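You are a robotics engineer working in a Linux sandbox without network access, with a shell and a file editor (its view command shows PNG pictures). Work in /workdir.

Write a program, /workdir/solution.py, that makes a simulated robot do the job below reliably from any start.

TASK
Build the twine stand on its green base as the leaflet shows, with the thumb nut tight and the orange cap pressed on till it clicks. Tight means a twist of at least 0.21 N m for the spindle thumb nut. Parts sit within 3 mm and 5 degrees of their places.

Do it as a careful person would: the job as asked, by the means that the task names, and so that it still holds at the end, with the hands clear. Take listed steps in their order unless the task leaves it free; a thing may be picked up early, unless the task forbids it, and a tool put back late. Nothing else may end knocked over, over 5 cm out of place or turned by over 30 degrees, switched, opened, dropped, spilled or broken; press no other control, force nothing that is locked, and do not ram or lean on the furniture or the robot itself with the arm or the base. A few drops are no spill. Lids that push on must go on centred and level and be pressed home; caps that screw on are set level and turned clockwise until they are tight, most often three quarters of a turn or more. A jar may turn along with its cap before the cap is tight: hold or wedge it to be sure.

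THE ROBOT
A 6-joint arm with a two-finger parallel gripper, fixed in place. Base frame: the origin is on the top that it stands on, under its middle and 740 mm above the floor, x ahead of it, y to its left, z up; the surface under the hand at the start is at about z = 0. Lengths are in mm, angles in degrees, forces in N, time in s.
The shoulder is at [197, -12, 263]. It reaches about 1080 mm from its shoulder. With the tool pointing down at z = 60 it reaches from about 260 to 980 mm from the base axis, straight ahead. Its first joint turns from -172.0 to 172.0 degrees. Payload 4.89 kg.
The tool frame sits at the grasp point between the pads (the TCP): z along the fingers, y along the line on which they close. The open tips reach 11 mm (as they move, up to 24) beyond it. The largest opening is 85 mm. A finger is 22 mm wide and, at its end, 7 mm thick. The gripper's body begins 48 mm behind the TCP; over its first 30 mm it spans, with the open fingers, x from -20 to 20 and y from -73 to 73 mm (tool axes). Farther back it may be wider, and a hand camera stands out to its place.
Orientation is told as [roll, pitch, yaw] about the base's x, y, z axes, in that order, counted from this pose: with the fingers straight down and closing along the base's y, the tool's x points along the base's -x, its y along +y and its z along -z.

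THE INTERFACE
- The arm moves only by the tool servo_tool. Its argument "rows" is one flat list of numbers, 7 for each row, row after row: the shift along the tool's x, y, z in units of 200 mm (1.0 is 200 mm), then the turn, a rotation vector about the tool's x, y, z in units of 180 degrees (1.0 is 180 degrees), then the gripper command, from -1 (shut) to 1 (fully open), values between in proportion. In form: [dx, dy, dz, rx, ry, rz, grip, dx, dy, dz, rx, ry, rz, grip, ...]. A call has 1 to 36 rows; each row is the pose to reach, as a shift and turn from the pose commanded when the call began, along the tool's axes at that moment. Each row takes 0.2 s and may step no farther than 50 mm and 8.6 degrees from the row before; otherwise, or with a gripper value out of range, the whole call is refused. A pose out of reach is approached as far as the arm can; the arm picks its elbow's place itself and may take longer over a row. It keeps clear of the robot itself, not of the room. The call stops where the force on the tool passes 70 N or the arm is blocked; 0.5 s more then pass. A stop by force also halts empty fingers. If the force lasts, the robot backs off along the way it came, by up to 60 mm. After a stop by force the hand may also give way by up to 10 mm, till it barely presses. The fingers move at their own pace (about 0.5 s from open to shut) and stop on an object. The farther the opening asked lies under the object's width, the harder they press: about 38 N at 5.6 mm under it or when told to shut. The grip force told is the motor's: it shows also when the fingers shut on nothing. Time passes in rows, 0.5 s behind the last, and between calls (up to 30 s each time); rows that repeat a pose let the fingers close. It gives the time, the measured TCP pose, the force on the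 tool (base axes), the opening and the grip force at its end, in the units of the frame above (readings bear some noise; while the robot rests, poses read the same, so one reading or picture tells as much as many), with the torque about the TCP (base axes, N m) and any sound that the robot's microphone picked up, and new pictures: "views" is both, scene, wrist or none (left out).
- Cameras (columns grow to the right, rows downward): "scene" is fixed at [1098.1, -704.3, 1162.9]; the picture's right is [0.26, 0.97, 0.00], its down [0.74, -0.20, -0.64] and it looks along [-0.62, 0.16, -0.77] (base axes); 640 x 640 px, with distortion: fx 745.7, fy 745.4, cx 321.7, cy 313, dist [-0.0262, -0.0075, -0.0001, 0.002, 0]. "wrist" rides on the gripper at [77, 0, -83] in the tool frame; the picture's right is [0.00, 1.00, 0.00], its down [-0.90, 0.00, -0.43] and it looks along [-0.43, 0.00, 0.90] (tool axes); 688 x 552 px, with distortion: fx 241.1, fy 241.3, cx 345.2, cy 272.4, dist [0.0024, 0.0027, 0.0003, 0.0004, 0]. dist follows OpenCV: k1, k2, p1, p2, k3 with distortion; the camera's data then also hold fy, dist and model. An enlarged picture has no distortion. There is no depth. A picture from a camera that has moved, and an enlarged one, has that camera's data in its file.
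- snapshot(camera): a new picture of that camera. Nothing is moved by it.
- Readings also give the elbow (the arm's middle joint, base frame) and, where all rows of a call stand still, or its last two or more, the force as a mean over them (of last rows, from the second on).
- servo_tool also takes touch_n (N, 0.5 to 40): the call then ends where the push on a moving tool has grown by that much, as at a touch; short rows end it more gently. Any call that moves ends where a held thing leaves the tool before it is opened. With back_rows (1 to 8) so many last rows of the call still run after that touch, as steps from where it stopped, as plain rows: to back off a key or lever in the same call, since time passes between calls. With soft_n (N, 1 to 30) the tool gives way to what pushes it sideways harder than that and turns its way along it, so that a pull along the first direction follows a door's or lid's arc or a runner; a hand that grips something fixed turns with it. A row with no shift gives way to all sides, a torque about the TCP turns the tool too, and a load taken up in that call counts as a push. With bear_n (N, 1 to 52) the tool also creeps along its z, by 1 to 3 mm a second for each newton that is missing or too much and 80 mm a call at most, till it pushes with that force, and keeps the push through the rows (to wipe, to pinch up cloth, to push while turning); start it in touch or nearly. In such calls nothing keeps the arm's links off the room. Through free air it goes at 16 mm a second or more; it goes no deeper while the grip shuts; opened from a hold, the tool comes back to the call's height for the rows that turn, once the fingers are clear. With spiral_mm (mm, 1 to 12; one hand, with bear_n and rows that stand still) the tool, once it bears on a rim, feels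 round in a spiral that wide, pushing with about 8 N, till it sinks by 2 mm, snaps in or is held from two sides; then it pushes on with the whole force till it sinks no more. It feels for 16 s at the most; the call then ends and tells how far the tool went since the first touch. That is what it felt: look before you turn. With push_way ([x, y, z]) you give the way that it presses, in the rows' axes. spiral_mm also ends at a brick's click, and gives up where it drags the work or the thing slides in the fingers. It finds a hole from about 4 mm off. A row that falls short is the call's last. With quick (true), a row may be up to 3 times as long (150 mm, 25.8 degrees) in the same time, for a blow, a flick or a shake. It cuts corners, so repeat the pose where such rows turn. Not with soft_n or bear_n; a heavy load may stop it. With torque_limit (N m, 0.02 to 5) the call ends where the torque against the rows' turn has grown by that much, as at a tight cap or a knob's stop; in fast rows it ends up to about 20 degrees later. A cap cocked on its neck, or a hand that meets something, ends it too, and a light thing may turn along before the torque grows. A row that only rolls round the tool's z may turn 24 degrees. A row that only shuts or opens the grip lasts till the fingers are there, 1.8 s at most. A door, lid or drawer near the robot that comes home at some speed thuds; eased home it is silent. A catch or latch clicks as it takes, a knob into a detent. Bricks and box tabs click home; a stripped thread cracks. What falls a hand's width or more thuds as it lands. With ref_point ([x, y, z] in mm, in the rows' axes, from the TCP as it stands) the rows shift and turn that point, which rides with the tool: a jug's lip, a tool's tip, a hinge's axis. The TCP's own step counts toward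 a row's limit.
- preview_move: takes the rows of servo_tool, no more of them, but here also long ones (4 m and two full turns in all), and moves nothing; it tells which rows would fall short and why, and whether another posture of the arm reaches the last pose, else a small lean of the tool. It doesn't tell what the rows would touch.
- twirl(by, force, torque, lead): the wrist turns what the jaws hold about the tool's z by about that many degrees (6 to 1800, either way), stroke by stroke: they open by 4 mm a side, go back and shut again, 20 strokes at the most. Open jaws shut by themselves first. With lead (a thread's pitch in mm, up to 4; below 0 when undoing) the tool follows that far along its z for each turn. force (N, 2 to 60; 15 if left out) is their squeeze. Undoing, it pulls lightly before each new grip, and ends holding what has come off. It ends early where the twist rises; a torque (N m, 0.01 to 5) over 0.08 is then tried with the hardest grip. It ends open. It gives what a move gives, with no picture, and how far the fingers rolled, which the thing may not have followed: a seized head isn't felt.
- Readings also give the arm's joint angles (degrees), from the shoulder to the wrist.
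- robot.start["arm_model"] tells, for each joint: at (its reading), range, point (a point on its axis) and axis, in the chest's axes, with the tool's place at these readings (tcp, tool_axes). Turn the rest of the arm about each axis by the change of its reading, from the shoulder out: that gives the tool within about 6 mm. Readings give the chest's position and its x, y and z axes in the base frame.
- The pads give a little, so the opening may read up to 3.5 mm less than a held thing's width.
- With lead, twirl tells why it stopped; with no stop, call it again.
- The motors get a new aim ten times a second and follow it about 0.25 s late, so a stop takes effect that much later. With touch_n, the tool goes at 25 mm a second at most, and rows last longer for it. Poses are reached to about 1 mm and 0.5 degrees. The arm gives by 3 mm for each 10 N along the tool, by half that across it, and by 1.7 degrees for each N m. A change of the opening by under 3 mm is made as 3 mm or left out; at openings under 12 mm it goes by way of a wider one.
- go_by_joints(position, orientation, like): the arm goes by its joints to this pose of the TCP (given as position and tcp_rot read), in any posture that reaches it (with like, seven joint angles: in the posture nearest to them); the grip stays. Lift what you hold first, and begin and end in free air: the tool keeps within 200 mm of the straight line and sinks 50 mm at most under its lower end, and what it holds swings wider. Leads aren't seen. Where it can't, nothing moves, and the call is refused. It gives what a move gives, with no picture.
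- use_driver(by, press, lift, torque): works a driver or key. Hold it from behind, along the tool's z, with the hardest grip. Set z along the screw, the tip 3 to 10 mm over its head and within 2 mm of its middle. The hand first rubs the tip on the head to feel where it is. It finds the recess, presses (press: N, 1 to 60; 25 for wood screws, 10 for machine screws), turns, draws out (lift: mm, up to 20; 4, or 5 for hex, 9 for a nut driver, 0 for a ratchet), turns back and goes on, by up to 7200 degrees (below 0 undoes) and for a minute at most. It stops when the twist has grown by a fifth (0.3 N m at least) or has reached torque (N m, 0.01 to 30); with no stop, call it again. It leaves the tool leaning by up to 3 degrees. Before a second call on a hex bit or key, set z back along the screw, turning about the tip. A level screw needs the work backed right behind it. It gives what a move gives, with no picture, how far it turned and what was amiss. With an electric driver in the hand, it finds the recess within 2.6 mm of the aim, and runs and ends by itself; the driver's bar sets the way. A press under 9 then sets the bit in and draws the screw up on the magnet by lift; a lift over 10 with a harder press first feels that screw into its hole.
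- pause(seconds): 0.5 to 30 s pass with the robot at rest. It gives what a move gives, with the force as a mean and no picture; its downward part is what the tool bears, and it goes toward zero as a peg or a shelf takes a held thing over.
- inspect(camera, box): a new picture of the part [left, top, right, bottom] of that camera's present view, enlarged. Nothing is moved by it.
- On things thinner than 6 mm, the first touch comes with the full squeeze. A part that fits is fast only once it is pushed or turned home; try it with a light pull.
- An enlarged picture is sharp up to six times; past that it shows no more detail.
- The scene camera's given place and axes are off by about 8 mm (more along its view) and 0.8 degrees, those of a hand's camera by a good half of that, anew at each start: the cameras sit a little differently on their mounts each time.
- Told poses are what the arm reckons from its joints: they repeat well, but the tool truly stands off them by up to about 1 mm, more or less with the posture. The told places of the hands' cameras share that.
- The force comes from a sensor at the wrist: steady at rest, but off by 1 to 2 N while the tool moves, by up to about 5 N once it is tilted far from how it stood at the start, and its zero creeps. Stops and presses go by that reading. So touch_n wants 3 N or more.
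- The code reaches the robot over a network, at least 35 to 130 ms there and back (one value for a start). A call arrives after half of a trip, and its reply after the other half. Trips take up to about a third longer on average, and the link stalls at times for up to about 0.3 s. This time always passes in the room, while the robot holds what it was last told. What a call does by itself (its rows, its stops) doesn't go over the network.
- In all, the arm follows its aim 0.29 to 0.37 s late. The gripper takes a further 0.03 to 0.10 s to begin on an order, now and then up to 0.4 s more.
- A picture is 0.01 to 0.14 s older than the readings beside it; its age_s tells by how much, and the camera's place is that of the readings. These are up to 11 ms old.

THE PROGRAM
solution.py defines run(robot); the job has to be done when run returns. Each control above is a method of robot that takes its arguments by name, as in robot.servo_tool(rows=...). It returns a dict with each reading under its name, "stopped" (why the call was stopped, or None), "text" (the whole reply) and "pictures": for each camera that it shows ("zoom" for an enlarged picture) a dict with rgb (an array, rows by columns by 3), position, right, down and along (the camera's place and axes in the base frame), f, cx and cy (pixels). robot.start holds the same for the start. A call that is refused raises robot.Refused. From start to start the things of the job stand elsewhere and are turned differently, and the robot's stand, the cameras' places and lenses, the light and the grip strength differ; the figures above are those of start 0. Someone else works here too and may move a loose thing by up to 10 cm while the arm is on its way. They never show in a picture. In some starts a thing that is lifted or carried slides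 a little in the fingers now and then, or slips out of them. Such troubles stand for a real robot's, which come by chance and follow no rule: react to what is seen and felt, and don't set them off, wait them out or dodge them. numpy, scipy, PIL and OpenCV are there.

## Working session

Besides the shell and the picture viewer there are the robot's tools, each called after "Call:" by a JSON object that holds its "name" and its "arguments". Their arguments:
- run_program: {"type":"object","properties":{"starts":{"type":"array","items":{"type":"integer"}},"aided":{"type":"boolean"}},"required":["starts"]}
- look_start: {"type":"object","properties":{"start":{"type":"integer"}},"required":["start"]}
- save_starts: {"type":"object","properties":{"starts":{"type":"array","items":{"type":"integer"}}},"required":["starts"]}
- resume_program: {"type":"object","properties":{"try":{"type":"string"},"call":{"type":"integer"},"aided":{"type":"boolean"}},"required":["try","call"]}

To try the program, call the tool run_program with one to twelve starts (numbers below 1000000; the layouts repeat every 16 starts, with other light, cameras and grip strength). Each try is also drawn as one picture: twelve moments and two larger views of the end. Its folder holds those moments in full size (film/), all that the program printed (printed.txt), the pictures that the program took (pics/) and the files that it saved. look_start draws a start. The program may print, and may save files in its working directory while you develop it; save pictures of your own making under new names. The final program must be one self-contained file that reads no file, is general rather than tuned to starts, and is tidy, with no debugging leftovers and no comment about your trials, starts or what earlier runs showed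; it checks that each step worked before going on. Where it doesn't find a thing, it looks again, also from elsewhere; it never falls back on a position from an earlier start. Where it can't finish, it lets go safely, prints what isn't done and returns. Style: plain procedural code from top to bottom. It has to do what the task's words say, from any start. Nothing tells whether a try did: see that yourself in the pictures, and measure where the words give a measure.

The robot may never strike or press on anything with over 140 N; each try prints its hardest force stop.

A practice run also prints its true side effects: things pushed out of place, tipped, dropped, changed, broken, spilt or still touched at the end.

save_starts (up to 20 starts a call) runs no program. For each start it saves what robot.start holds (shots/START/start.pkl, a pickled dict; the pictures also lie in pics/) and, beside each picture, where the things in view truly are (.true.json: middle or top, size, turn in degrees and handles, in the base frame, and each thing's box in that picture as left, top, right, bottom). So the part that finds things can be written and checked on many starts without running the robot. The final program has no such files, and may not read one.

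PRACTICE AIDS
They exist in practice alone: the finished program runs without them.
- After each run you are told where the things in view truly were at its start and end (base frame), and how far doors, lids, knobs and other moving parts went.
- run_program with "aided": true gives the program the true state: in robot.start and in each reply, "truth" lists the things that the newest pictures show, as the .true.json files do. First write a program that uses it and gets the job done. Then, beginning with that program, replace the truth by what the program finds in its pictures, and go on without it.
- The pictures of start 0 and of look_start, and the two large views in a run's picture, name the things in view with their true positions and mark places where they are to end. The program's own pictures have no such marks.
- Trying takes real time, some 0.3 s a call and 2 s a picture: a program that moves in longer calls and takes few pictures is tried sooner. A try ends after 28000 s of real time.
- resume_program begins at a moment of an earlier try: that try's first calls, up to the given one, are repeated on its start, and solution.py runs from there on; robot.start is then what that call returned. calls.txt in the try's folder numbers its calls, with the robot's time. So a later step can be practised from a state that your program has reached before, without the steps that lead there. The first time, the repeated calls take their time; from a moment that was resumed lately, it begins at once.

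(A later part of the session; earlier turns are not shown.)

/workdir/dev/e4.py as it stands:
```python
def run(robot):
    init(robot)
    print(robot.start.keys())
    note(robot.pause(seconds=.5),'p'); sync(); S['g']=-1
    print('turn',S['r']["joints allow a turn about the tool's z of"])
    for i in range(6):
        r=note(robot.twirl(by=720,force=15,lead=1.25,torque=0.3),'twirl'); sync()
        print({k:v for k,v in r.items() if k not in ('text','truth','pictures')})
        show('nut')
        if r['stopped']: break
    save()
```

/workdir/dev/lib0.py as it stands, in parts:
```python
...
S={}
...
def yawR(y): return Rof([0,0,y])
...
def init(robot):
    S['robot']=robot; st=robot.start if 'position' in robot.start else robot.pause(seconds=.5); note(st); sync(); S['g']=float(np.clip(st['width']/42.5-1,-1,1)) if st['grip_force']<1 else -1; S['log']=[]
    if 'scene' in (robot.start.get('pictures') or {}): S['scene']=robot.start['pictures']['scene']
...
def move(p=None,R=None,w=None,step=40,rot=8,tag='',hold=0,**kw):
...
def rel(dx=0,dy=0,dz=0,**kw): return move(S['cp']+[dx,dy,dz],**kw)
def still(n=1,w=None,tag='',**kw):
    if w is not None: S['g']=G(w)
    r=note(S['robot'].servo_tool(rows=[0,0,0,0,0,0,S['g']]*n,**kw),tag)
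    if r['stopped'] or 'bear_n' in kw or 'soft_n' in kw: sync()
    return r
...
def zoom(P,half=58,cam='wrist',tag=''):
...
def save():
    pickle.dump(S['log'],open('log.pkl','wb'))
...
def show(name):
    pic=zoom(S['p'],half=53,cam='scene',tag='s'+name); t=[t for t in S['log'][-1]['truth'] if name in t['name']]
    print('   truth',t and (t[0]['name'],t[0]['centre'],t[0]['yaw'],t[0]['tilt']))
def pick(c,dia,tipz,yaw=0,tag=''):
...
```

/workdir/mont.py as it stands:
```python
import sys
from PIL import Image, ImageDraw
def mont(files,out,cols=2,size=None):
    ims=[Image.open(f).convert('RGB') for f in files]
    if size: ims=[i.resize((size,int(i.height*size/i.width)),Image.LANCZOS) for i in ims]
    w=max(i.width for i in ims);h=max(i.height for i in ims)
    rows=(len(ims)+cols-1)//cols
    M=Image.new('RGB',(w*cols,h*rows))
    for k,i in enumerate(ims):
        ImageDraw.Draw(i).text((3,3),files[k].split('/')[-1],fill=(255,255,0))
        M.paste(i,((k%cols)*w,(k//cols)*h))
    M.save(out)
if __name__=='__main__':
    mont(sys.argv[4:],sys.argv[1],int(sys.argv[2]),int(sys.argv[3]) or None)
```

Call:
{"name": "resume_program", "arguments": {"try": "006_start3", "call": 56, "aided": true}}

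```text
start 3: the program crashed; ended at 88 s after 1 calls; force stops 0; side effects: tw nut is still touched; picture: runs/007_start3/film.png
truly, at the start (base frame, mm): spool carrier middle [781.0, 10.0, 11.0], turned 67.0 degrees; twine spool middle [688.0, -34.0, 37.0], turned 146.0 degrees; centring cone middle [924.0, -302.0, 12.0], turned -25.0 degrees; square guide post middle [686.0, -293.0, 61.0], turned 173.0 degrees; guide pulley middle [413.0, -430.0, 7.0], turned -86.0 degrees; drag weight middle [783.0, -338.0, 6.0], turned 127.0 degrees; spindle thumb nut middle [451.0, -174.0, 8.0], turned 16.0 degrees; post cap middle [455.0, -245.0, 9.0], turned 142.0 degrees; large round battery middle [316.0, -338.0, 31.0], turned -180.0 degrees; medium round battery middle [382.0, -298.0, 25.0], turned -130.0 degrees; large round battery middle [316.0, -263.0, 31.0], turned 155.0 degrees; battery leaflet middle [144.0, -527.0, 133.0], turned -180.0 degrees; medium round battery middle [382.0, -223.0, 25.0], turned -155.0 degrees; battery case lid middle [144.0, -343.0, 43.0], turned -180.0 degrees; large round battery middle [316.0, -188.0, 31.0], turned 130.0 degrees; twine stand leaflet middle [714.0, -484.0, 133.0], turned 179.0 degrees
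truly, at the end (base frame, mm): spool carrier middle [704.0, -188.0, 25.0], turned 67.0 degrees; twine spool middle [704.0, -188.0, 61.0], turned 146.0 degrees; centring cone middle [705.0, -188.0, 99.0], turned -25.0 degrees; square guide post middle [686.0, -293.0, 61.0], turned 173.0 degrees; guide pulley middle [413.0, -430.0, 7.0], turned -86.0 degrees; drag weight middle [783.0, -338.0, 6.0], turned 127.0 degrees; spindle thumb nut middle [704.0, -188.0, 125.0], turned 16.0 degrees; post cap middle [455.0, -245.0, 9.0], turned 142.0 degrees; drilled beech block middle [636.0, -287.0, 13.0], turned 173.0 degrees; twine stand leaflet middle [714.0, -484.0, 133.0], turned 179.0 degrees; medium round battery middle [382.0, -223.0, 25.0], turned -155.0 degrees; medium round battery middle [382.0, -298.0, 25.0], turned -130.0 degrees; large round battery middle [316.0, -188.0, 31.0], turned 130.0 degrees; large round battery middle [316.0, -263.0, 31.0], turned 155.0 degrees; large round battery middle [316.0, -338.0, 31.0], turned -180.0 degrees
dict_keys(['stopped', 'text', 'clock', 'position', 'tcp_rot', 'force', 'wrist_torque', 'width', 'grip_force', 'joint angles', 'elbow', "joints allow a turn about the tool's z of", 'chest position', 'chest axes', 'stopped in row 12', 'truth', 'pictures', 'arm_model'])
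p | t: 87.7; p: [704.4, -187.4, 145.9]; r: [0.0, 0.0, 0.0]; force: [0.5, 0.1, 0.1]; mean force: [0.38, 0.01, 0.07]; tq: [-0.09, 0.06, 0.03]; width: 29.1; gf: 27.1 | 
Traceback (most recent call last):
  File "solution.py", line 82, in run
    print('turn',S['r']["joints allow a turn about the tool's z of"])
                 ~~~~~~^^^^^^^^^^^^^^^^^^^^^^^^^^^^^^^^^^^^^^^^^^^^^
KeyError: "joints allow a turn about the tool's z of"
```

```bash
cd /workdir; sed -i "/print('turn'/d; /print(robot.start.keys/d" dev/e4.py; cat dev/lib0.py dev/e4.py > solution.py
```

```text
(no output)
```

Call:
{"name": "resume_program", "arguments": {"try": "006_start3", "call": 56, "aided": true}}

```text
start 3: the program ran to its end; ended at 255 s after 10 calls; force stops 0; side effects: none; picture: runs/008_start3/film.png
truly, at the start (base frame, mm): spool carrier middle [781.0, 10.0, 11.0], turned 67.0 degrees; twine spool middle [688.0, -34.0, 37.0], turned 146.0 degrees; centring cone middle [924.0, -302.0, 12.0], turned -25.0 degrees; square guide post middle [686.0, -293.0, 61.0], turned 173.0 degrees; guide pulley middle [413.0, -430.0, 7.0], turned -86.0 degrees; drag weight middle [783.0, -338.0, 6.0], turned 127.0 degrees; spindle thumb nut middle [451.0, -174.0, 8.0], turned 16.0 degrees; post cap middle [455.0, -245.0, 9.0], turned 142.0 degrees; large round battery middle [316.0, -338.0, 31.0], turned -180.0 degrees; medium round battery middle [382.0, -298.0, 25.0], turned -130.0 degrees; large round battery middle [316.0, -263.0, 31.0], turned 155.0 degrees; battery leaflet middle [144.0, -527.0, 133.0], turned -180.0 degrees; medium round battery middle [382.0, -223.0, 25.0], turned -155.0 degrees; battery case lid middle [144.0, -343.0, 43.0], turned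 -180.0 degrees; large round battery middle [316.0, -188.0, 31.0], turned 130.0 degrees; twine stand leaflet middle [714.0, -484.0, 133.0], turned 179.0 degrees
truly, at the end (base frame, mm): spool carrier middle [704.0, -188.0, 24.0], turned 67.0 degrees; twine spool middle [704.0, -188.0, 61.0], turned 146.0 degrees; centring cone middle [705.0, -188.0, 98.0], turned -25.0 degrees; square guide post middle [686.0, -293.0, 61.0], turned 173.0 degrees; guide pulley middle [413.0, -430.0, 7.0], turned -86.0 degrees; drag weight middle [783.0, -338.0, 6.0], turned 127.0 degrees; spindle thumb nut middle [704.0, -188.0, 118.0], turned -4.0 degrees; post cap middle [455.0, -245.0, 9.0], turned 142.0 degrees; drilled beech block middle [636.0, -287.0, 13.0], turned 173.0 degrees; twine stand leaflet middle [714.0, -484.0, 133.0], turned 179.0 degrees; medium round battery middle [382.0, -223.0, 25.0], turned -155.0 degrees; medium round battery middle [382.0, -298.0, 25.0], turned -130.0 degrees; large round battery middle [316.0, -188.0, 31.0], turned 130.0 degrees; large round battery middle [316.0, -263.0, 31.0], turned 155.0 degrees; large round battery middle [316.0, -338.0, 31.0], turned -180.0 degrees
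, [0.0, 1.0, 0.0], [0.0, 0.0, 1.0]], 'fingers rolled': 720.0, 'strokes': 5}
   truth ('spindle thumb nut', [704.0, -188.0, 123.0], 16.0, 0)
twirl | t: 182.1; p: [704.2, -187.4, 139.7]; r: [0.3, 0.1, -179.6]; force: [0.1, -0.1, 0.7]; mean force: [0.21, -0.07, 0.44]; tq: [0.01, 0.0, 0.02]; width: 44.4; gf: 0.1; fingers rolled: 720.0; strokes: 5 | 
{'stopped': None, 'clock': 182.1, 'position': [704.2, -187.4, 139.7], 'tcp_rot': [0.3, 0.1, -179.6], 'force': [0.1, -0.1, 0.7], 'mean force': [0.21, -0.07, 0.44], 'wrist_torque': [0.01, 0.0, 0.02], 'width': 44.4, 'grip_force': 0.1, 'joint angles': [-27.7, 34.5, 0.0, 91.8, 126.6, 90.2, 152.0], 'elbow': [276.0, -105.2, 612.9], 'chest position': [-0.0, -0.0, 263.0], 'chest axes': [[1.0, 0.0, 0.0], [0.0, 1.0, 0.0], [0.0, 0.0, 1.0]], 'fingers rolled': 720.0, 'strokes': 5}
   truth ('spindle thumb nut', [704.0, -188.0, 120.0], 15.0, 0)
twirl | t: 232.7; p: [704.0, -187.7, 136.9]; r: [-0.5, -0.3, -179.3]; force: [-0.1, -0.2, 0.3]; mean force: [-0.09, -0.2, 0.22]; tq: [0.02, -0.02, 0.01]; width: 44.4; gf: 0.0; fingers rolled: 720.0; strokes: 5 | 
{'stopped': None, 'clock': 232.7, 'position': [704.0, -187.7, 136.9], 'tcp_rot': [-0.5, -0.3, -179.3], 'force': [-0.1, -0.2, 0.3], 'mean force': [-0.09, -0.2, 0.22], 'wrist_torque': [0.02, -0.02, 0.01], 'width': 44.4, 'grip_force': 0.0, 'joint angles': [-27.9, 34.9, 0.0, 91.3, 125.7, 89.7, 151.5], 'elbow': [277.9, -107.1, 611.9], 'chest position': [-0.0, -0.0, 263.0], 'chest axes': [[1.0, 0.0, 0.0], [0.0, 1.0, 0.0], [0.0, 0.0, 1.0]], 'fingers rolled': 720.0, 'strokes': 5}
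   truth ('spindle thumb nut', [704.0, -188.0, 118.0], 16.0, 0)
twirl | t: 254.5; p: [704.4, -187.6, 136.9]; r: [0.1, 0.3, -17.9]; force: [0.0, -0.5, -0.2]; mean force: [-0.03, -0.58, -0.05]; tq: [0.06, -0.02, 0.01]; width: 44.4; gf: 0.1; fingers rolled: 8.0; strokes: 2; stopped: the twist at the wrist rose to the torque asked for | STOP
{'stopped': 'the twist at the wrist rose to the torque asked for', 'clock': 254.5, 'position': [704.4, -187.6, 136.9], 'tcp_rot': [0.1, 0.3, -17.9], 'force': [0.0, -0.5, -0.2], 'mean force': [-0.03, -0.58, -0.05], 'wrist_torque': [0.06, -0.02, 0.01], 'width': 44.4, 'grip_force': 0.1, 'joint angles': [-27.8, 34.9, 0.0, 91.5, 126.1, 89.9, -9.9], 'elbow': [277.9, -107.1, 611.9], 'chest position': [-0.0, -0.0, 263.0], 'chest axes': [[1.0, 0.0, 0.0], [0.0, 1.0, 0.0], [0.0, 0.0, 1.0]], 'fingers rolled': 8.0, 'strokes': 2}
   truth ('spindle thumb nut', [704.0, -188.0, 118.0], -4.0, 0)
```

```bash
cd /workdir; head -3 runs/008_start3/printed.txt | cut -c1-250; tail -3 runs/008_start3/calls.txt; cat > dev/e5.py <<'EOF'
def run(robot):
    init(robot)
    T={'post':[686,-293],'pulley':[413,-430],'weight':[783,-338],'cap':[455,-245]}
    sp=np.array([704.3,-187.4]); so=np.array([602.2,-187.3])
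    still(3,tag='open')
    still(1,w=0,tag='grip'); still(3,tag='held')
    for i in range(8):
        move(None,S['cR']@Rot.from_euler('z',1,degrees=True).as_matrix(),hold=2,tag='turn')
        if abs(S['r']['wrist_torque'][2])>.36: break
    show('nut')
    still(3,w=46,tag='open'); show('nut')
    move([*sp,215])
    # post
    c=T['post']
    move([*c,215],yawR(-7),w=30); move([*c,130]); move([*c,82],touch_n=6,step=5,tag='down'); still(1,w=0,tag='grip')
    move([*c,112],step=8,tag='pull'); move([*c,215],hold=1); zoom(S['p']+[0,0,-5],half=130,tag='handpost')
    z=76
    move([*so,215],yawR(0)); move([*so,34+z+4],hold=2,tag='over'); show('post')
    move([*so,z+4],touch_n=5,step=2,tag='in'); show('post')
    still(4,bear_n=15,tag='bear'); show('post')
    still(3,w=30,tag='open'); move([*so,165],hold=2); show('post'); zoom([*so,110],half=58,tag='pin'); move([*so,215])
    z=pick(T['pulley'],34,1.5,tag='pulley')
    move([*so,215],yawR(0)); move([*so,124+z+4],hold=2,tag='over')
    move([*so,z+70],touch_n=4,step=2,tag='in'); show('pulley')
    still(3,w=50,tag='open'); move([*so,215]); show('pulley')
    z=pick(T['weight'],30,2,yaw=0,tag='weight')
    move([*so,215],yawR(0)); move([*so,124+z+4],hold=2,tag='over')
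    move([*so,z+70],touch_n=4,step=2,tag='in'); show('weight')
    still(3,w=46,tag='open'); move([*so,165]); show('weight'); move([*so,215])
    z=pick(T['cap'],22,3,yaw=0,tag='cap')
    move([*so,215],yawR(0)); move([*so,124+z+4],hold=2,tag='over')
    move([*so,z+90],touch_n=4,step=1,tag='in'); show('cap')
    save()
EOF
cat dev/lib0.py dev/e5.py > solution.py
```

```text
p | t: 87.7; p: [704.4, -187.4, 145.9]; r: [0.0, 0.0, 0.0]; force: [0.5, 0.1, 0.1]; mean force: [0.38, 0.01, 0.07]; tq: [-0.09, 0.06, 0.03]; width: 29.1; gf: 27.1 | 
twirl | t: 129.6; p: [703.7, -187.4, 142.5]; r: [0.5, -0.2, -179.3]; force: [0.0, 0.4, 0.5]; mean force: [-0.03, 0.41, 0.41]; tq: [-0.06, -0.01, 0.01]; width: 44.4; gf: 0.0; fingers rolled: 720.0; strokes: 5 | 
{'stopped': None, 'clock': 129.6, 'position': [703.7, -187.4, 142.5], 'tcp_rot': [0.5, -0.2, -179.3], 'force': [0.0, 0.4, 0.5], 'mean force': [-0.03, 0.41, 0.41], 'wrist_torque': [-0.06, -0.01, 0.01], 'width': 44.4, 'grip_force': 0.0, 'joint angles':
64 232.7 s inspect
65 254.5 s twirl
66 254.6 s inspect
```

Call:
{"name": "resume_program", "arguments": {"try": "008_start3", "call": 66, "aided": true}}

```text
start 3: the program ran to its end; ended at 348 s after 69 calls; force stops 0; side effects: tw knob is still touched; picture: runs/009_start3/film.png
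truly, at the start (base frame, mm): spool carrier middle [781.0, 10.0, 11.0], turned 67.0 degrees; twine spool middle [688.0, -34.0, 37.0], turned 146.0 degrees; centring cone middle [924.0, -302.0, 12.0], turned -25.0 degrees; square guide post middle [686.0, -293.0, 61.0], turned 173.0 degrees; guide pulley middle [413.0, -430.0, 7.0], turned -86.0 degrees; drag weight middle [783.0, -338.0, 6.0], turned 127.0 degrees; spindle thumb nut middle [451.0, -174.0, 8.0], turned 16.0 degrees; post cap middle [455.0, -245.0, 9.0], turned 142.0 degrees; large round battery middle [316.0, -338.0, 31.0], turned -180.0 degrees; medium round battery middle [382.0, -298.0, 25.0], turned -130.0 degrees; large round battery middle [316.0, -263.0, 31.0], turned 155.0 degrees; battery leaflet middle [144.0, -527.0, 133.0], turned -180.0 degrees; medium round battery middle [382.0, -223.0, 25.0], turned -155.0 degrees; battery case lid middle [144.0, -343.0, 43.0], turned -180.0 degrees; large round battery middle [316.0, -188.0, 31.0], turned 130.0 degrees; twine stand leaflet middle [714.0, -484.0, 133.0], turned 179.0 degrees
truly, at the end (base frame, mm): spool carrier middle [704.0, -188.0, 24.0], turned 67.0 degrees; twine spool middle [704.0, -188.0, 61.0], turned 146.0 degrees; centring cone middle [705.0, -188.0, 98.0], turned -25.0 degrees; square guide post middle [602.0, -187.0, 69.0], turned 180.0 degrees; guide pulley middle [602.0, -187.0, 96.0], turned -86.0 degrees; drag weight middle [603.0, -187.0, 109.0], turned 127.0 degrees; spindle thumb nut middle [704.0, -188.0, 118.0], turned -5.0 degrees; post cap middle [602.0, -187.0, 125.0], turned 143.0 degrees; drilled beech block middle [636.0, -287.0, 13.0], turned 173.0 degrees; medium round battery middle [382.0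, -223.0, 25.0], turned -155.0 degrees; medium round battery middle [382.0, -298.0, 25.0], turned -130.0 degrees; large round battery middle [316.0, -188.0, 31.0], turned 130.0 degrees; twine stand leaflet middle [714.0, -484.0, 133.0], turned 179.0 degrees; large round battery middle [316.0, -263.0, 31.0], turned 155.0 degrees; large round battery middle [316.0, -338.0, 31.0], turned -180.0 degrees
the tool got | STOP
   truth ('guide pulley', [602.0, -187.0, 96.0], -86.0, 0)
open | t: 310.9; p: [601.4, -186.9, 112.3]; r: [-0.1, -0.1, 0.2]; force: [-0.2, 0.0, 0.4]; mean force: [-0.11, 0.2, 0.5]; tq: [0.0, -0.04, 0.03]; width: 50.0; gf: 0.1 | 
   truth ('guide pulley', [602.0, -187.0, 96.0], -86.0, 0)
down | t: 317.8; p: [782.4, -338.6, 26.0]; r: [-0.3, -0.2, -0.3]; force: [-0.3, 0.4, 0.4]; tq: [-0.08, -0.04, 0.02]; width: 46.0; gf: 0.1 | 
grip | t: 319.6; p: [782.4, -338.6, 25.9]; r: [-0.3, -0.2, -0.3]; force: [0.1, 0.6, 0.7]; mean force: [-0.06, 0.51, 0.52]; tq: [-0.09, 0.0, 0.03]; width: 29.6; gf: 27.4 | 
lift | t: 321.6; p: [782.2, -338.6, 215.8]; r: [-0.3, -0.2, -0.3]; force: [-0.7, 0.8, -1.7]; tq: [-0.13, -0.09, 0.0]; width: 29.6; gf: 27.9 | 
over | t: 325.1; p: [601.7, -187.3, 153.6]; r: [-0.3, -0.2, -0.3]; force: [-0.2, -0.3, 0.5]; mean force: [0.14, -0.32, -0.04]; tq: [0.02, -0.03, 0.02]; width: 29.6; gf: 27.7 | 
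in | t: 328.8; p: [601.9, -187.7, 129.0]; r: [-0.3, -0.1, -0.3]; force: [-0.2, 1.4, 0.7]; tq: [-0.23, -0.02, 0.03]; width: 29.6; gf: 27.4; stopped in row 15: the force on the tool changed by as much as was asked; the commanded pose now lies on the row's line, as far along as the tool got | STOP
   truth ('drag weight', [603.0, -188.0, 109.0], 127.0, 0)
open | t: 330.4; p: [601.9, -187.7, 129.0]; r: [-0.3, -0.2, -0.3]; force: [-0.1, 1.2, 0.3]; mean force: [-0.04, 1.17, 0.25]; tq: [-0.21, -0.03, 0.03]; width: 45.6; gf: 0.1 | 
   truth ('drag weight', [603.0, -187.0, 109.0], 127.0, 0)
down | t: 337.8; p: [455.4, -244.7, 26.7]; r: [0.1, 0.1, 0.2]; force: [-0.3, 0.5, 0.4]; tq: [-0.08, -0.04, 0.03]; width: 37.6; gf: 0.1 | 
grip | t: 339.3; p: [455.4, -244.7, 26.6]; r: [0.1, 0.1, 0.2]; force: [-0.3, 0.4, 0.6]; mean force: [-0.2, 0.4, 0.51]; tq: [-0.05, -0.04, 0.03]; width: 22.0; gf: 28.1 | 
lift | t: 341.3; p: [455.2, -244.3, 214.7]; r: [0.1, 0.1, 0.2]; force: [0.5, -0.1, -0.6]; tq: [-0.01, 0.07, 0.02]; width: 22.0; gf: 27.7 | 
over | t: 344.5; p: [602.6, -186.7, 155.3]; r: [0.1, 0.1, 0.2]; force: [-0.1, 0.1, 1.1]; mean force: [0.17, -0.09, 0.55]; tq: [-0.03, -0.03, 0.01]; width: 22.0; gf: 27.7 | 
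in | t: 348.3; p: [602.7, -187.1, 142.8]; r: [0.1, 0.1, 0.2]; force: [-0.3, 0.0, 1.8]; tq: [-0.01, -0.03, 0.03]; width: 22.0; gf: 27.6; stopped in row 16: the force on the tool changed by as much as was asked; the commanded pose now lies on the row's line, as far along as the tool got | STOP
   truth ('post cap', [602.0, -187.0, 125.0], 143.0, 0)
```

```bash
cd /workdir; sed -i "s/; '.join(l for l in r\['text'\].split('\\\\n')/; '.join(l.replace('the force on the tool changed by as much as was asked; the commanded pose now lies on the row\\\\'s line, as far along as the tool got','TOUCH') for l in r['text'].split('\\\\n')/" dev/lib0.py; grep -n TOUCH dev/lib0.py | cut -c1-100; cut -c1-330 runs/009_start3/printed.txt | head -28; F=(runs/009_start3/pics/*zoom.png); python3 mont.py /tmp/m.png 6 320 ${F[@]: -16}; tail -3 runs/009_start3/calls.txt
```

```text
12:    if tag: print(tag,'|','; '.join(l.replace('the force on the tool changed by as much as was as
open | t: 256.0; p: [704.5, -187.5, 136.8]; r: [0.1, 0.3, -17.9]; force: [-0.2, -0.5, -0.1]; mean force: [-0.05, -0.61, -0.04]; tq: [0.07, -0.05, 0.02]; width: 44.4; gf: 0.1 | 
grip | t: 257.1; p: [704.5, -187.5, 137.0]; r: [0.1, 0.3, -17.9]; force: [0.6, 0.6, 0.2]; mean force: [-0.1, -0.76, 0.43]; tq: [-0.16, -0.03, 0.05]; width: 29.1; gf: 27.9 | 
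held | t: 258.5; p: [704.5, -187.5, 136.9]; r: [0.1, 0.2, -17.9]; force: [-0.3, -1.7, 0.2]; mean force: [-0.06, -0.5, 0.44]; tq: [-0.09, 0.05, -0.01]; width: 29.1; gf: 27.4 | 
turn | t: 259.8; p: [704.5, -187.5, 136.9]; r: [0.1, 0.2, -18.5]; force: [-0.1, -0.3, 0.7]; mean force: [-0.04, -0.37, 0.53]; tq: [0.04, 0.02, 0.25]; width: 28.8; gf: 27.9 | 
turn | t: 261.1; p: [704.5, -187.5, 136.9]; r: [0.1, 0.2, -19.2]; force: [0.1, -0.5, 1.2]; mean force: [0.17, -0.58, 0.67]; tq: [0.1, 0.08, 0.23]; width: 28.8; gf: 27.4 | 
turn | t: 262.5; p: [704.5, -187.5, 136.8]; r: [0.1, 0.2, -20.3]; force: [0.2, -0.2, 0.2]; mean force: [-0.26, -0.3, 0.29]; tq: [-0.13, -0.05, 0.35]; width: 29.1; gf: 28.4 | 
turn | t: 263.8; p: [704.5, -187.6, 136.8]; r: [0.1, 0.2, -21.4]; force: [0.5, 0.9, -0.1]; mean force: [-0.35, -0.3, 0.17]; tq: [-0.05, -0.09, 0.35]; width: 29.1; gf: 28.3 | 
turn | t: 265.1; p: [704.5, -187.6, 136.8]; r: [0.2, 0.2, -22.2]; force: [0.3, 0.7, 0.0]; mean force: [-0.55, -0.26, 0.18]; tq: [-0.08, -0.08, 0.37]; width: 29.1; gf: 27.9 | 
   truth ('spindle thumb nut', [704.0, -188.0, 118.0], -5.0, 0)
open | t: 266.9; p: [704.5, -187.5, 136.7]; r: [0.1, 0.2, -22.8]; force: [-0.2, -0.2, 0.0]; mean force: [-0.28, -0.06, 0.05]; tq: [0.0, -0.05, 0.02]; width: 46.4; gf: 0.2 | 
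   truth ('spindle thumb nut', [704.0, -188.0, 118.0], -5.0, 0)
down | t: 273.6; p: [686.3, -293.2, 81.6]; r: [0.0, 0.1, -6.9]; force: [0.1, 0.3, 0.1]; tq: [-0.06, 0.01, 0.03]; width: 30.4; gf: 0.1 | 
grip | t: 274.8; p: [686.2, -293.1, 81.8]; r: [0.0, 0.1, -6.9]; force: [0.6, 1.0, 0.2]; mean force: [0.34, 0.67, 0.44]; tq: [-0.12, 0.12, 0.03]; width: 12.0; gf: 27.2 | 
pull | t: 276.3; p: [686.3, -293.1, 111.9]; r: [0.0, 0.1, -6.9]; force: [0.4, 0.3, -1.8]; tq: [-0.03, 0.04, 0.0]; width: 12.0; gf: 27.7 | 
over | t: 281.2; p: [602.0, -187.2, 114.3]; r: [0.2, 0.0, 0.1]; force: [0.5, 0.0, -0.7]; mean force: [0.56, -0.38, -1.12]; tq: [-0.03, 0.07, 0.02]; width: 12.0; gf: 28.0 | 
   truth ('square guide post', [601.0, -187.0, 94.0], 180.0, 0)
in | t: 284.9; p: [602.5, -187.7, 89.9]; r: [0.2, 0.0, 0.1]; force: [-0.1, 0.4, 1.2]; tq: [-0.09, -0.05, 0.03]; width: 12.0; gf: 27.6; stopped in row 15: the force on the tool changed by as much as was asked; the commanded pose now lies on the row's line, as far along as the tool got | STOP
   truth ('square guide post', [602.0, -188.0, 69.0], 180.0, 0)
bear | t: 286.5; p: [602.9, -187.9, 89.8]; r: [0.3, 0.2, 0.1]; force: [-2.6, 1.9, 12.7]; mean force: [-2.33, 1.84, 10.98]; tq: [0.01, 0.13, 0.02]; width: 12.0; gf: 27.7 | 
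   truth ('square guide post', [602.0, -188.0, 69.0], 180.0, 0)
open | t: 289.0; p: [602.8, -187.8, 89.9]; r: [0.2, 0.0, 0.1]; force: [-0.1, 0.4, 0.6]; mean force: [-0.2, 0.53, 0.73]; tq: [-0.09, -0.03, 0.03]; width: 30.4; gf: 0.0 | 
   truth ('square guide post', [602.0, -187.0, 69.0], 180.0, 0)
down | t: 297.7; p: [412.6, -430.0, 20.8]; r: [-0.2, -0.2, 0.2]; force: [-0.7, -0.4, 3.5]; tq: [0.16, -0.02, 0.02]; width: 50.4; gf: 0.8 | 
grip | t: 298.8; p: [412.8, -430.2, 23.3]; r: [0.0, -0.1, 0.2]; force: [-1.2, 2.8, 11.9]; mean force: [-1.02, 2.24, 9.66]; tq: [-0.01, 0.06, 0.01]; width: 34.0; gf: 27.4 | 
lift | t: 300.8; p: [412.0, -429.2, 210.0]; r: [0.0, -0.1, 0.2]; force: [-1.0, 0.3, -0.8]; tq: [-0.05, -0.13, 0.01]; width: 34.0; gf: 28.5 | 
over | t: 304.8; p: [601.3, -186.5, 147.2]; r: [0.0, -0.1, 0.2]; force: [0.0, 0.4, 0.3]; mean force: [0.44, 0.14, -0.22]; tq: [-0.07, -0.03, 0.03]; width: 34.0; gf: 27.8 | 
in | t: 309.3; p: [601.4, -187.0, 112.3]; r: [-0.1, -0.1, 0.2]; force: [-0.3, 0.2, 1.3]; tq: [-0.05, -0.04, 0.03]; width: 34.0; gf: 27.9; stopped in row 20: the force on the tool changed by as much as was asked; the commanded pose now lies on the row's line, as far along as the tool got | STOP
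   truth ('guide pulley', [602.0, -187.0, 96.0], -86.0, 0)
133 344.5 s servo_tool
134 348.3 s servo_tool
135 348.4 s inspect
```

View /tmp/m.png

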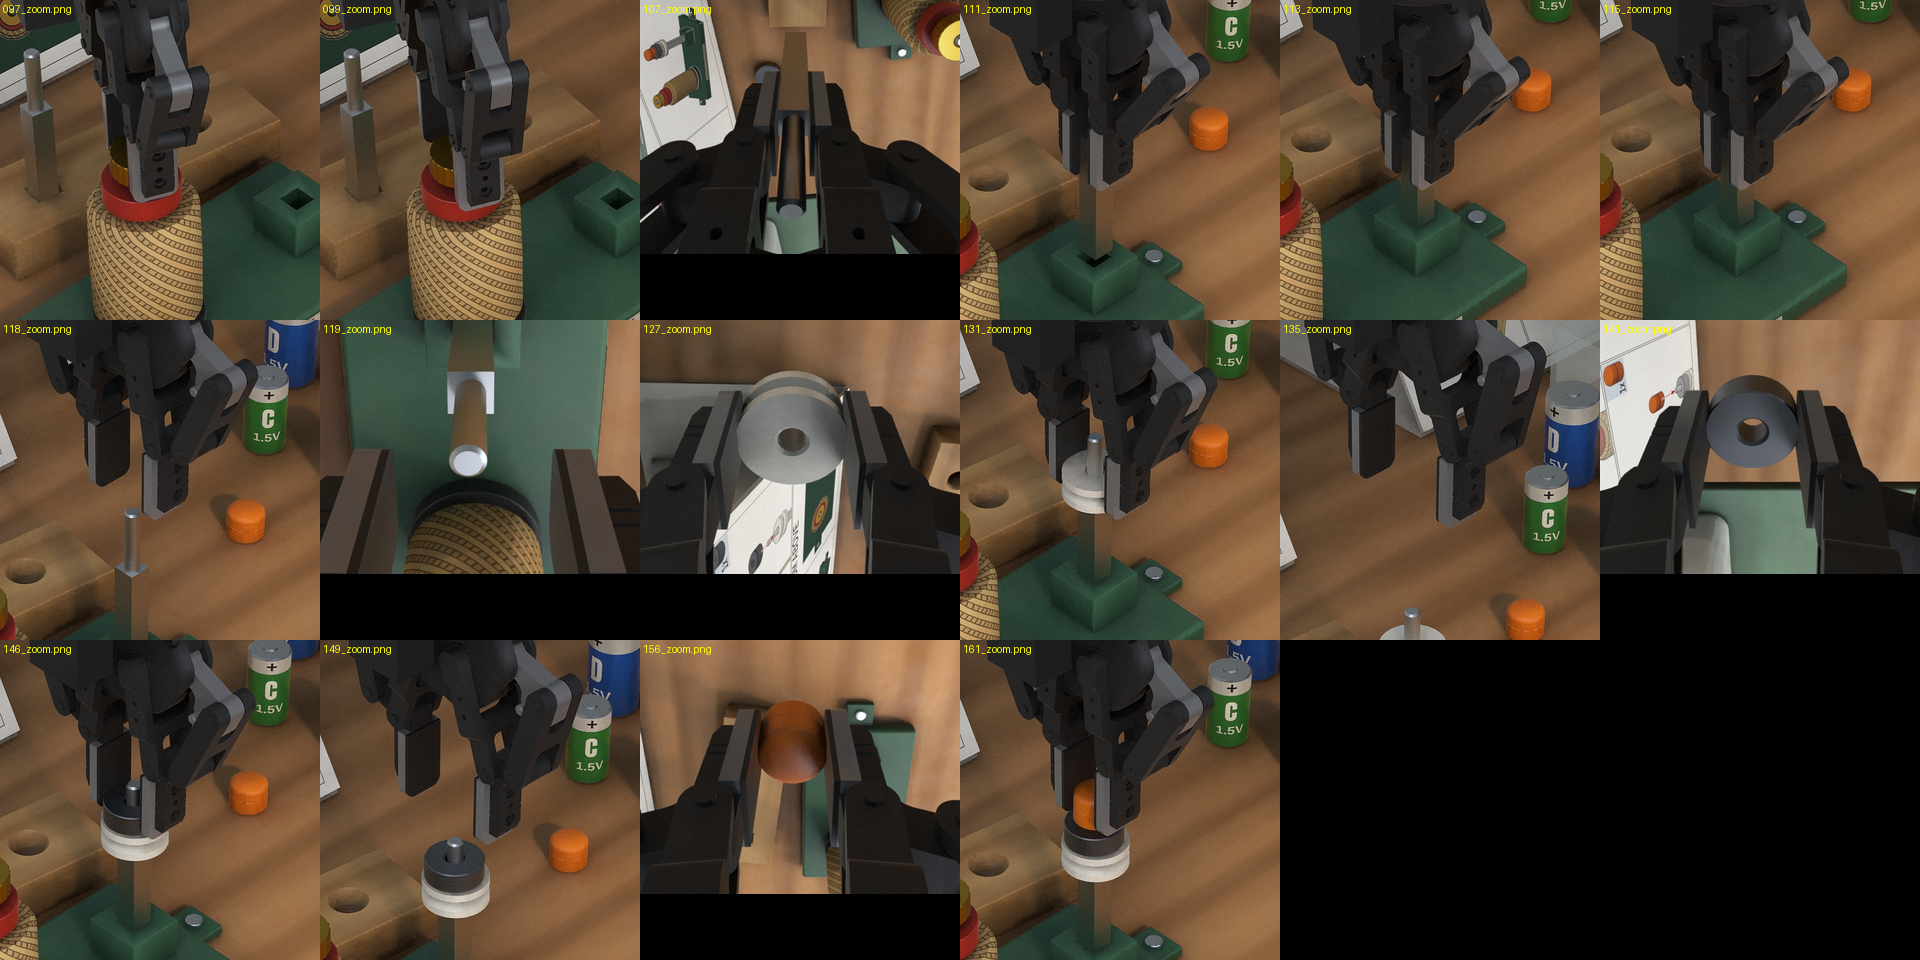

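```bash
cd /workdir; cat > dev/e6.py <<'EOF'
def run(robot):
    init(robot); S['g']=-1
    for i in range(12):
        r=rel(dz=-1,hold=2,tag='push')
        if r['force'][2]>30: break
    print(r.keys())
    show('cap')
    rel(dz=r['force'][2]*.3,hold=2,tag='relax')
    for i in range(3):
        r=rel(dz=.6,hold=2,tag='pull')
    show('cap')
    still(3,w=40,tag='open')
    rel(dz=60)
    show('cap')
    zoom([650,-187,80],half=70,cam='scene')
    save()
EOF
cat dev/lib0.py dev/e6.py > solution.py
```

```text
(no output)
```

Call:
{"name": "resume_program", "arguments": {"try": "009_start3", "call": 134, "aided": true}}

```text
start 3: the program ran to its end; ended at 373 s after 23 calls; force stops 0; side effects: none; picture: runs/010_start3/film.png
truly, at the start (base frame, mm): spool carrier middle [781.0, 10.0, 11.0], turned 67.0 degrees; twine spool middle [688.0, -34.0, 37.0], turned 146.0 degrees; centring cone middle [924.0, -302.0, 12.0], turned -25.0 degrees; square guide post middle [686.0, -293.0, 61.0], turned 173.0 degrees; guide pulley middle [413.0, -430.0, 7.0], turned -86.0 degrees; drag weight middle [783.0, -338.0, 6.0], turned 127.0 degrees; spindle thumb nut middle [451.0, -174.0, 8.0], turned 16.0 degrees; post cap middle [455.0, -245.0, 9.0], turned 142.0 degrees; large round battery middle [316.0, -338.0, 31.0], turned -180.0 degrees; medium round battery middle [382.0, -298.0, 25.0], turned -130.0 degrees; large round battery middle [316.0, -263.0, 31.0], turned 155.0 degrees; battery leaflet middle [144.0, -527.0, 133.0], turned -180.0 degrees; medium round battery middle [382.0, -223.0, 25.0], turned -155.0 degrees; battery case lid middle [144.0, -343.0, 43.0], turned -180.0 degrees; large round battery middle [316.0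, -188.0, 31.0], turned 130.0 degrees; twine stand leaflet middle [714.0, -484.0, 133.0], turned 179.0 degrees
truly, at the end (base frame, mm): spool carrier middle [704.0, -188.0, 24.0], turned 67.0 degrees; twine spool middle [704.0, -188.0, 61.0], turned 146.0 degrees; centring cone middle [705.0, -188.0, 98.0], turned -25.0 degrees; square guide post middle [602.0, -187.0, 69.0], turned -179.0 degrees; guide pulley middle [602.0, -187.0, 96.0], turned -85.0 degrees; drag weight middle [603.0, -187.0, 109.0], turned 129.0 degrees; spindle thumb nut middle [704.0, -188.0, 118.0], turned -5.0 degrees; post cap middle [602.0, -187.0, 124.0], turned 145.0 degrees; drilled beech block middle [636.0, -287.0, 13.0], turned 173.0 degrees; medium round battery middle [382.0, -223.0, 25.0], turned -155.0 degrees; medium round battery middle [382.0, -298.0, 25.0], turned -130.0 degrees; twine stand leaflet middle [714.0, -484.0, 133.0], turned 179.0 degrees; large round battery middle [316.0, -188.0, 31.0], turned 130.0 degrees; large round battery middle [316.0, -263.0, 31.0], turned 155.0 degrees; large round battery middle [316.0, -338.0, 31.0], turned -180.0 degrees
6.6, 141.8]; r: [0.0, 0.0, 0.2]; force: [-1.0, -0.7, 12.4]; mean force: [-1.14, -0.69, 12.27]; tq: [0.07, 0.0, 0.02]; width: 22.0; gf: 27.5 | 
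push | t: 357.7; p: [603.3, -187.3, 141.7]; r: [0.0, -0.1, 0.2]; force: [-1.2, -0.3, 14.3]; mean force: [-1.23, -0.02, 14.23]; tq: [0.06, -0.02, 0.02]; width: 21.6; gf: 27.9 | 
push | t: 359.0; p: [603.5, -187.3, 141.7]; r: [0.0, -0.1, 0.2]; force: [-1.5, -0.1, 16.6]; mean force: [-1.46, -0.14, 16.48]; tq: [0.03, -0.02, 0.0]; width: 21.6; gf: 27.9 | 
push | t: 360.4; p: [603.7, -187.6, 141.5]; r: [-0.1, -0.2, 0.2]; force: [-1.8, -0.1, 18.5]; mean force: [-1.96, -0.09, 18.53]; tq: [0.02, -0.02, 0.0]; width: 21.6; gf: 28.0 | 
push | t: 361.7; p: [603.7, -187.3, 141.2]; r: [-0.1, -0.3, 0.2]; force: [-1.6, -0.2, 20.0]; mean force: [-1.55, -0.36, 19.95]; tq: [-0.02, -0.07, -0.01]; width: 21.6; gf: 27.7 | 
push | t: 363.1; p: [603.7, -187.3, 141.1]; r: [-0.1, -0.3, 0.2]; force: [-1.7, -0.3, 19.7]; mean force: [-1.52, -0.36, 19.92]; tq: [-0.01, -0.09, 0.0]; width: 21.6; gf: 27.8 | 
push | t: 364.4; p: [603.5, -188.0, 139.7]; r: [-0.1, -0.3, 0.2]; force: [-0.8, 0.4, 19.9]; mean force: [-0.71, 0.54, 19.94]; tq: [-0.04, -0.05, -0.01]; width: 21.6; gf: 27.8 | 
dict_keys(['stopped', 'text', 'clock', 'position', 'tcp_rot', 'force', 'mean force', 'wrist_torque', 'width', 'grip_force', 'joint angles', 'elbow', "joints allow a turn about the tool's z of", 'chest position', 'chest axes', 'truth', 'pictures'])
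   truth ('post cap', [603.0, -188.0, 124.0], 145.0, 1)
relax | t: 366.0; p: [603.3, -187.6, 139.4]; r: [-0.2, -0.2, 0.2]; force: [-0.2, -0.8, 6.4]; mean force: [-0.19, -0.67, 6.93]; tq: [-0.11, -0.15, 0.01]; width: 21.6; gf: 28.1 | 
pull | t: 367.3; p: [603.2, -187.6, 139.4]; r: [-0.2, -0.2, 0.2]; force: [0.3, -0.9, 4.3]; mean force: [-0.03, -0.79, 4.19]; tq: [-0.12, -0.1, 0.01]; width: 21.6; gf: 28.4 | 
pull | t: 368.6; p: [603.2, -187.6, 139.4]; r: [-0.2, -0.2, 0.2]; force: [-0.2, -0.8, 4.2]; mean force: [-0.05, -0.81, 4.2]; tq: [-0.13, -0.14, 0.01]; width: 21.6; gf: 27.5 | 
pull | t: 370.0; p: [602.6, -187.3, 139.6]; r: [-0.2, -0.1, 0.2]; force: [0.1, -1.5, 2.5]; mean force: [0.33, -1.42, 2.54]; tq: [-0.17, -0.18, 0.0]; width: 21.6; gf: 28.3 | 
   truth ('post cap', [602.0, -187.0, 124.0], 145.0, 0)
open | t: 371.6; p: [602.1, -186.6, 138.5]; r: [0.2, 0.2, 0.2]; force: [-0.1, 0.4, 0.8]; mean force: [-0.11, 0.02, 0.99]; tq: [-0.06, -0.03, 0.02]; width: 39.6; gf: 0.0 | 
   truth ('post cap', [602.0, -187.0, 124.0], 145.0, 0)
```

```bash
cd /workdir; cut -c1-230 runs/010_start3/printed.txt | head -7; F=(runs/010_start3/pics/*zoom.png); python3 mont.py /tmp/m.png 4 480 ${F[@]: -4}
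```

```text
push | t: 349.7; p: [602.9, -186.9, 142.8]; r: [0.1, 0.0, 0.2]; force: [-0.6, 0.1, 3.5]; mean force: [-0.48, 0.06, 3.44]; tq: [-0.02, -0.06, 0.02]; width: 22.0; gf: 27.6 | 
push | t: 351.0; p: [603.1, -187.1, 142.7]; r: [0.1, 0.0, 0.2]; force: [-0.5, 0.1, 5.6]; mean force: [-0.55, 0.13, 5.53]; tq: [-0.01, -0.03, 0.02]; width: 22.0; gf: 27.9 | 
push | t: 352.4; p: [602.9, -186.7, 142.6]; r: [0.0, 0.0, 0.2]; force: [-0.3, -0.1, 8.1]; mean force: [-0.41, -0.05, 7.98]; tq: [-0.02, -0.03, 0.02]; width: 22.0; gf: 28.3 | 
push | t: 353.7; p: [603.5, -186.8, 142.8]; r: [0.0, -0.1, 0.2]; force: [-0.4, -0.1, 10.3]; mean force: [-0.57, -0.1, 10.12]; tq: [0.0, 0.01, 0.02]; width: 22.0; gf: 27.6 | 
push | t: 355.0; p: [603.1, -186.8, 141.8]; r: [0.1, 0.0, 0.2]; force: [-1.1, -0.4, 10.5]; mean force: [-1.15, -0.45, 10.53]; tq: [0.06, 0.0, 0.02]; width: 22.0; gf: 28.2; heard: snap | 
push | t: 356.4; p: [603.0, -186.6, 141.8]; r: [0.0, 0.0, 0.2]; force: [-1.0, -0.7, 12.4]; mean force: [-1.14, -0.69, 12.27]; tq: [0.07, 0.0, 0.02]; width: 22.0; gf: 27.5 | 
push | t: 357.7; p: [603.3, -187.3, 141.7]; r: [0.0, -0.1, 0.2]; force: [-1.2, -0.3, 14.3]; mean force: [-1.23, -0.02, 14.23]; tq: [0.06, -0.02, 0.02]; width: 21.6; gf: 27.9 | 
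```

View /tmp/m.png

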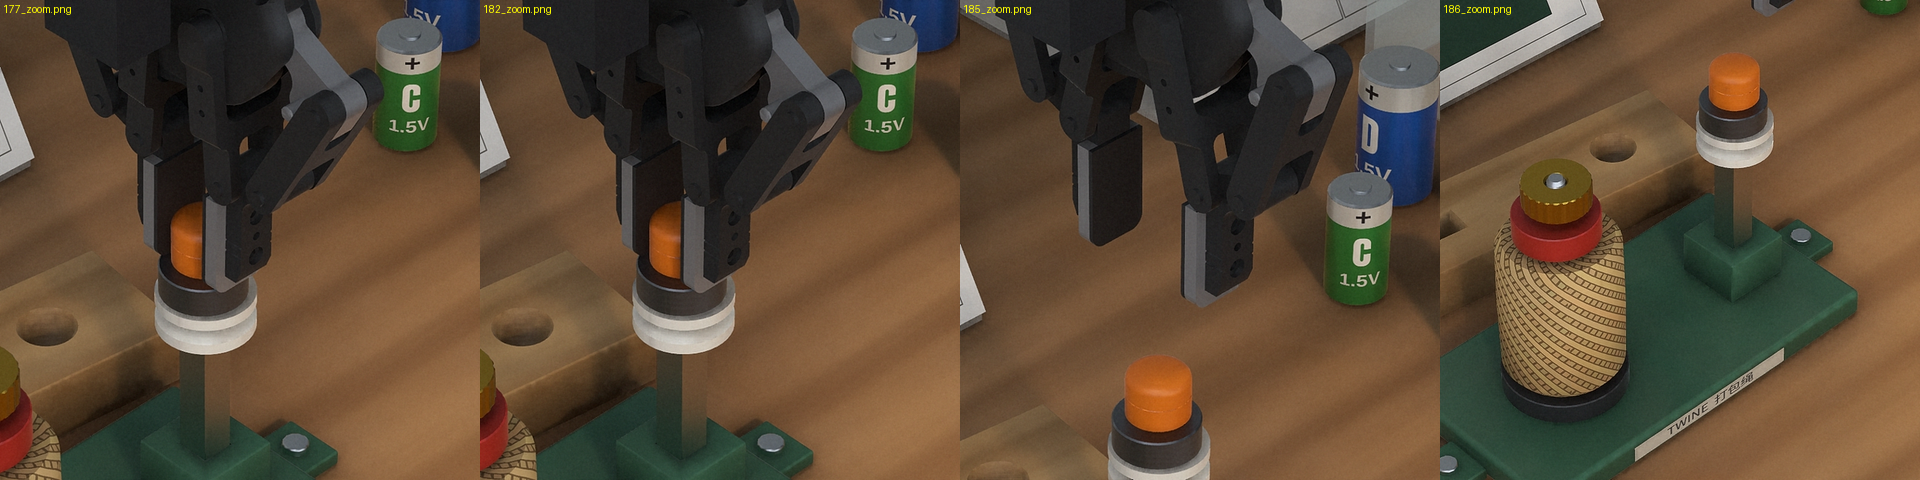

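```bash
cd /workdir; cat > dev/v0.py <<'EOF'
import numpy as np, cv2, pickle, json, glob
from scipy import ndimage as ndi
np.set_printoptions(precision=2,suppress=True,linewidth=160)
def mkview(pic):
    return dict(rgb=pic['rgb'],eye=np.array(pic['position'],float),axes=np.array([pic['right'],pic['down'],pic['along']],float).T,f=np.array([pic['f'],pic.get('fy',pic['f'])]),c=np.array([pic['cx'],pic['cy']]),dist=pic.get('dist',np.zeros(5)))
def project(v,P):
    q=(np.asarray(P,float)-v['eye'])@v['axes']; z=np.maximum(q[...,2:],1)
    n=np.clip(q[...,:2]/z,-2,2); k1,k2,p1,p2,_=v['dist']; x,y=n[...,0],n[...,1]; r=x*x+y*y
    g=1+k1*r+k2*r*r
    return np.stack([x*g+2*p1*x*y+p2*(r+2*x*x),y*g+p1*(r+2*y*y)+2*p2*x*y],-1)*v['f']+v['c']
def plan(v,img,ctr,half,res,z,border=0):
    g=np.arange(-half,half+1e-6,res); X,Y=np.meshgrid(g+ctr[0],g+ctr[1])
    uv=project(v,np.stack([X,Y,z+0*X],-1)).astype('f4')
    return cv2.remap(img,uv[...,0],uv[...,1],cv2.INTER_LINEAR,borderValue=border)
EOF
cat > dev/an2.py <<'EOF'
exec(open('dev/v0.py').read())
out=[]
for s in [0,1,2,6,7,11,12,13]:
    d=pickle.load(open(f'shots/{s}/start.pkl','rb')); v=mkview(d['pictures']['scene'])
    L=np.log(cv2.GaussianBlur(v['rgb'].astype('f4'),(0,0),1)+4)
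    u=L[...,0]-L[...,1]; w=L[...,2]-L[...,1]
    m=(u>.15)&(w<-.15)
    print(s,np.median(u[m]),np.median(w[m]),np.median(L[...,1][m]))
    u=u-np.median(u[m]); w=w-np.median(w[m])
    im=np.clip(np.stack([128+u*160,128+(L[...,1]-np.median(L[...,1][m]))*0,128+w*160],-1),0,255).astype('u1')
    out.append(cv2.resize(im,(480,480),interpolation=cv2.INTER_AREA))
cv2.imwrite('/tmp/a.png',np.vstack([np.hstack(out[:4]),np.hstack(out[4:])])[...,::-1])
EOF
python3 dev/an2.py
```

```text
0 0.26584673 -0.33997202 4.5374126
1 0.30772042 -0.36308146 4.450053
2 0.26721454 -0.38083482 4.2169046
6 0.2837162 -0.38234878 4.5331316
7 0.22457409 -0.29749703 4.2214184
11 0.22139382 -0.29996967 4.138485
12 0.28937364 -0.37242937 4.2446537
13 0.32654 -0.41175842 4.5840907
```

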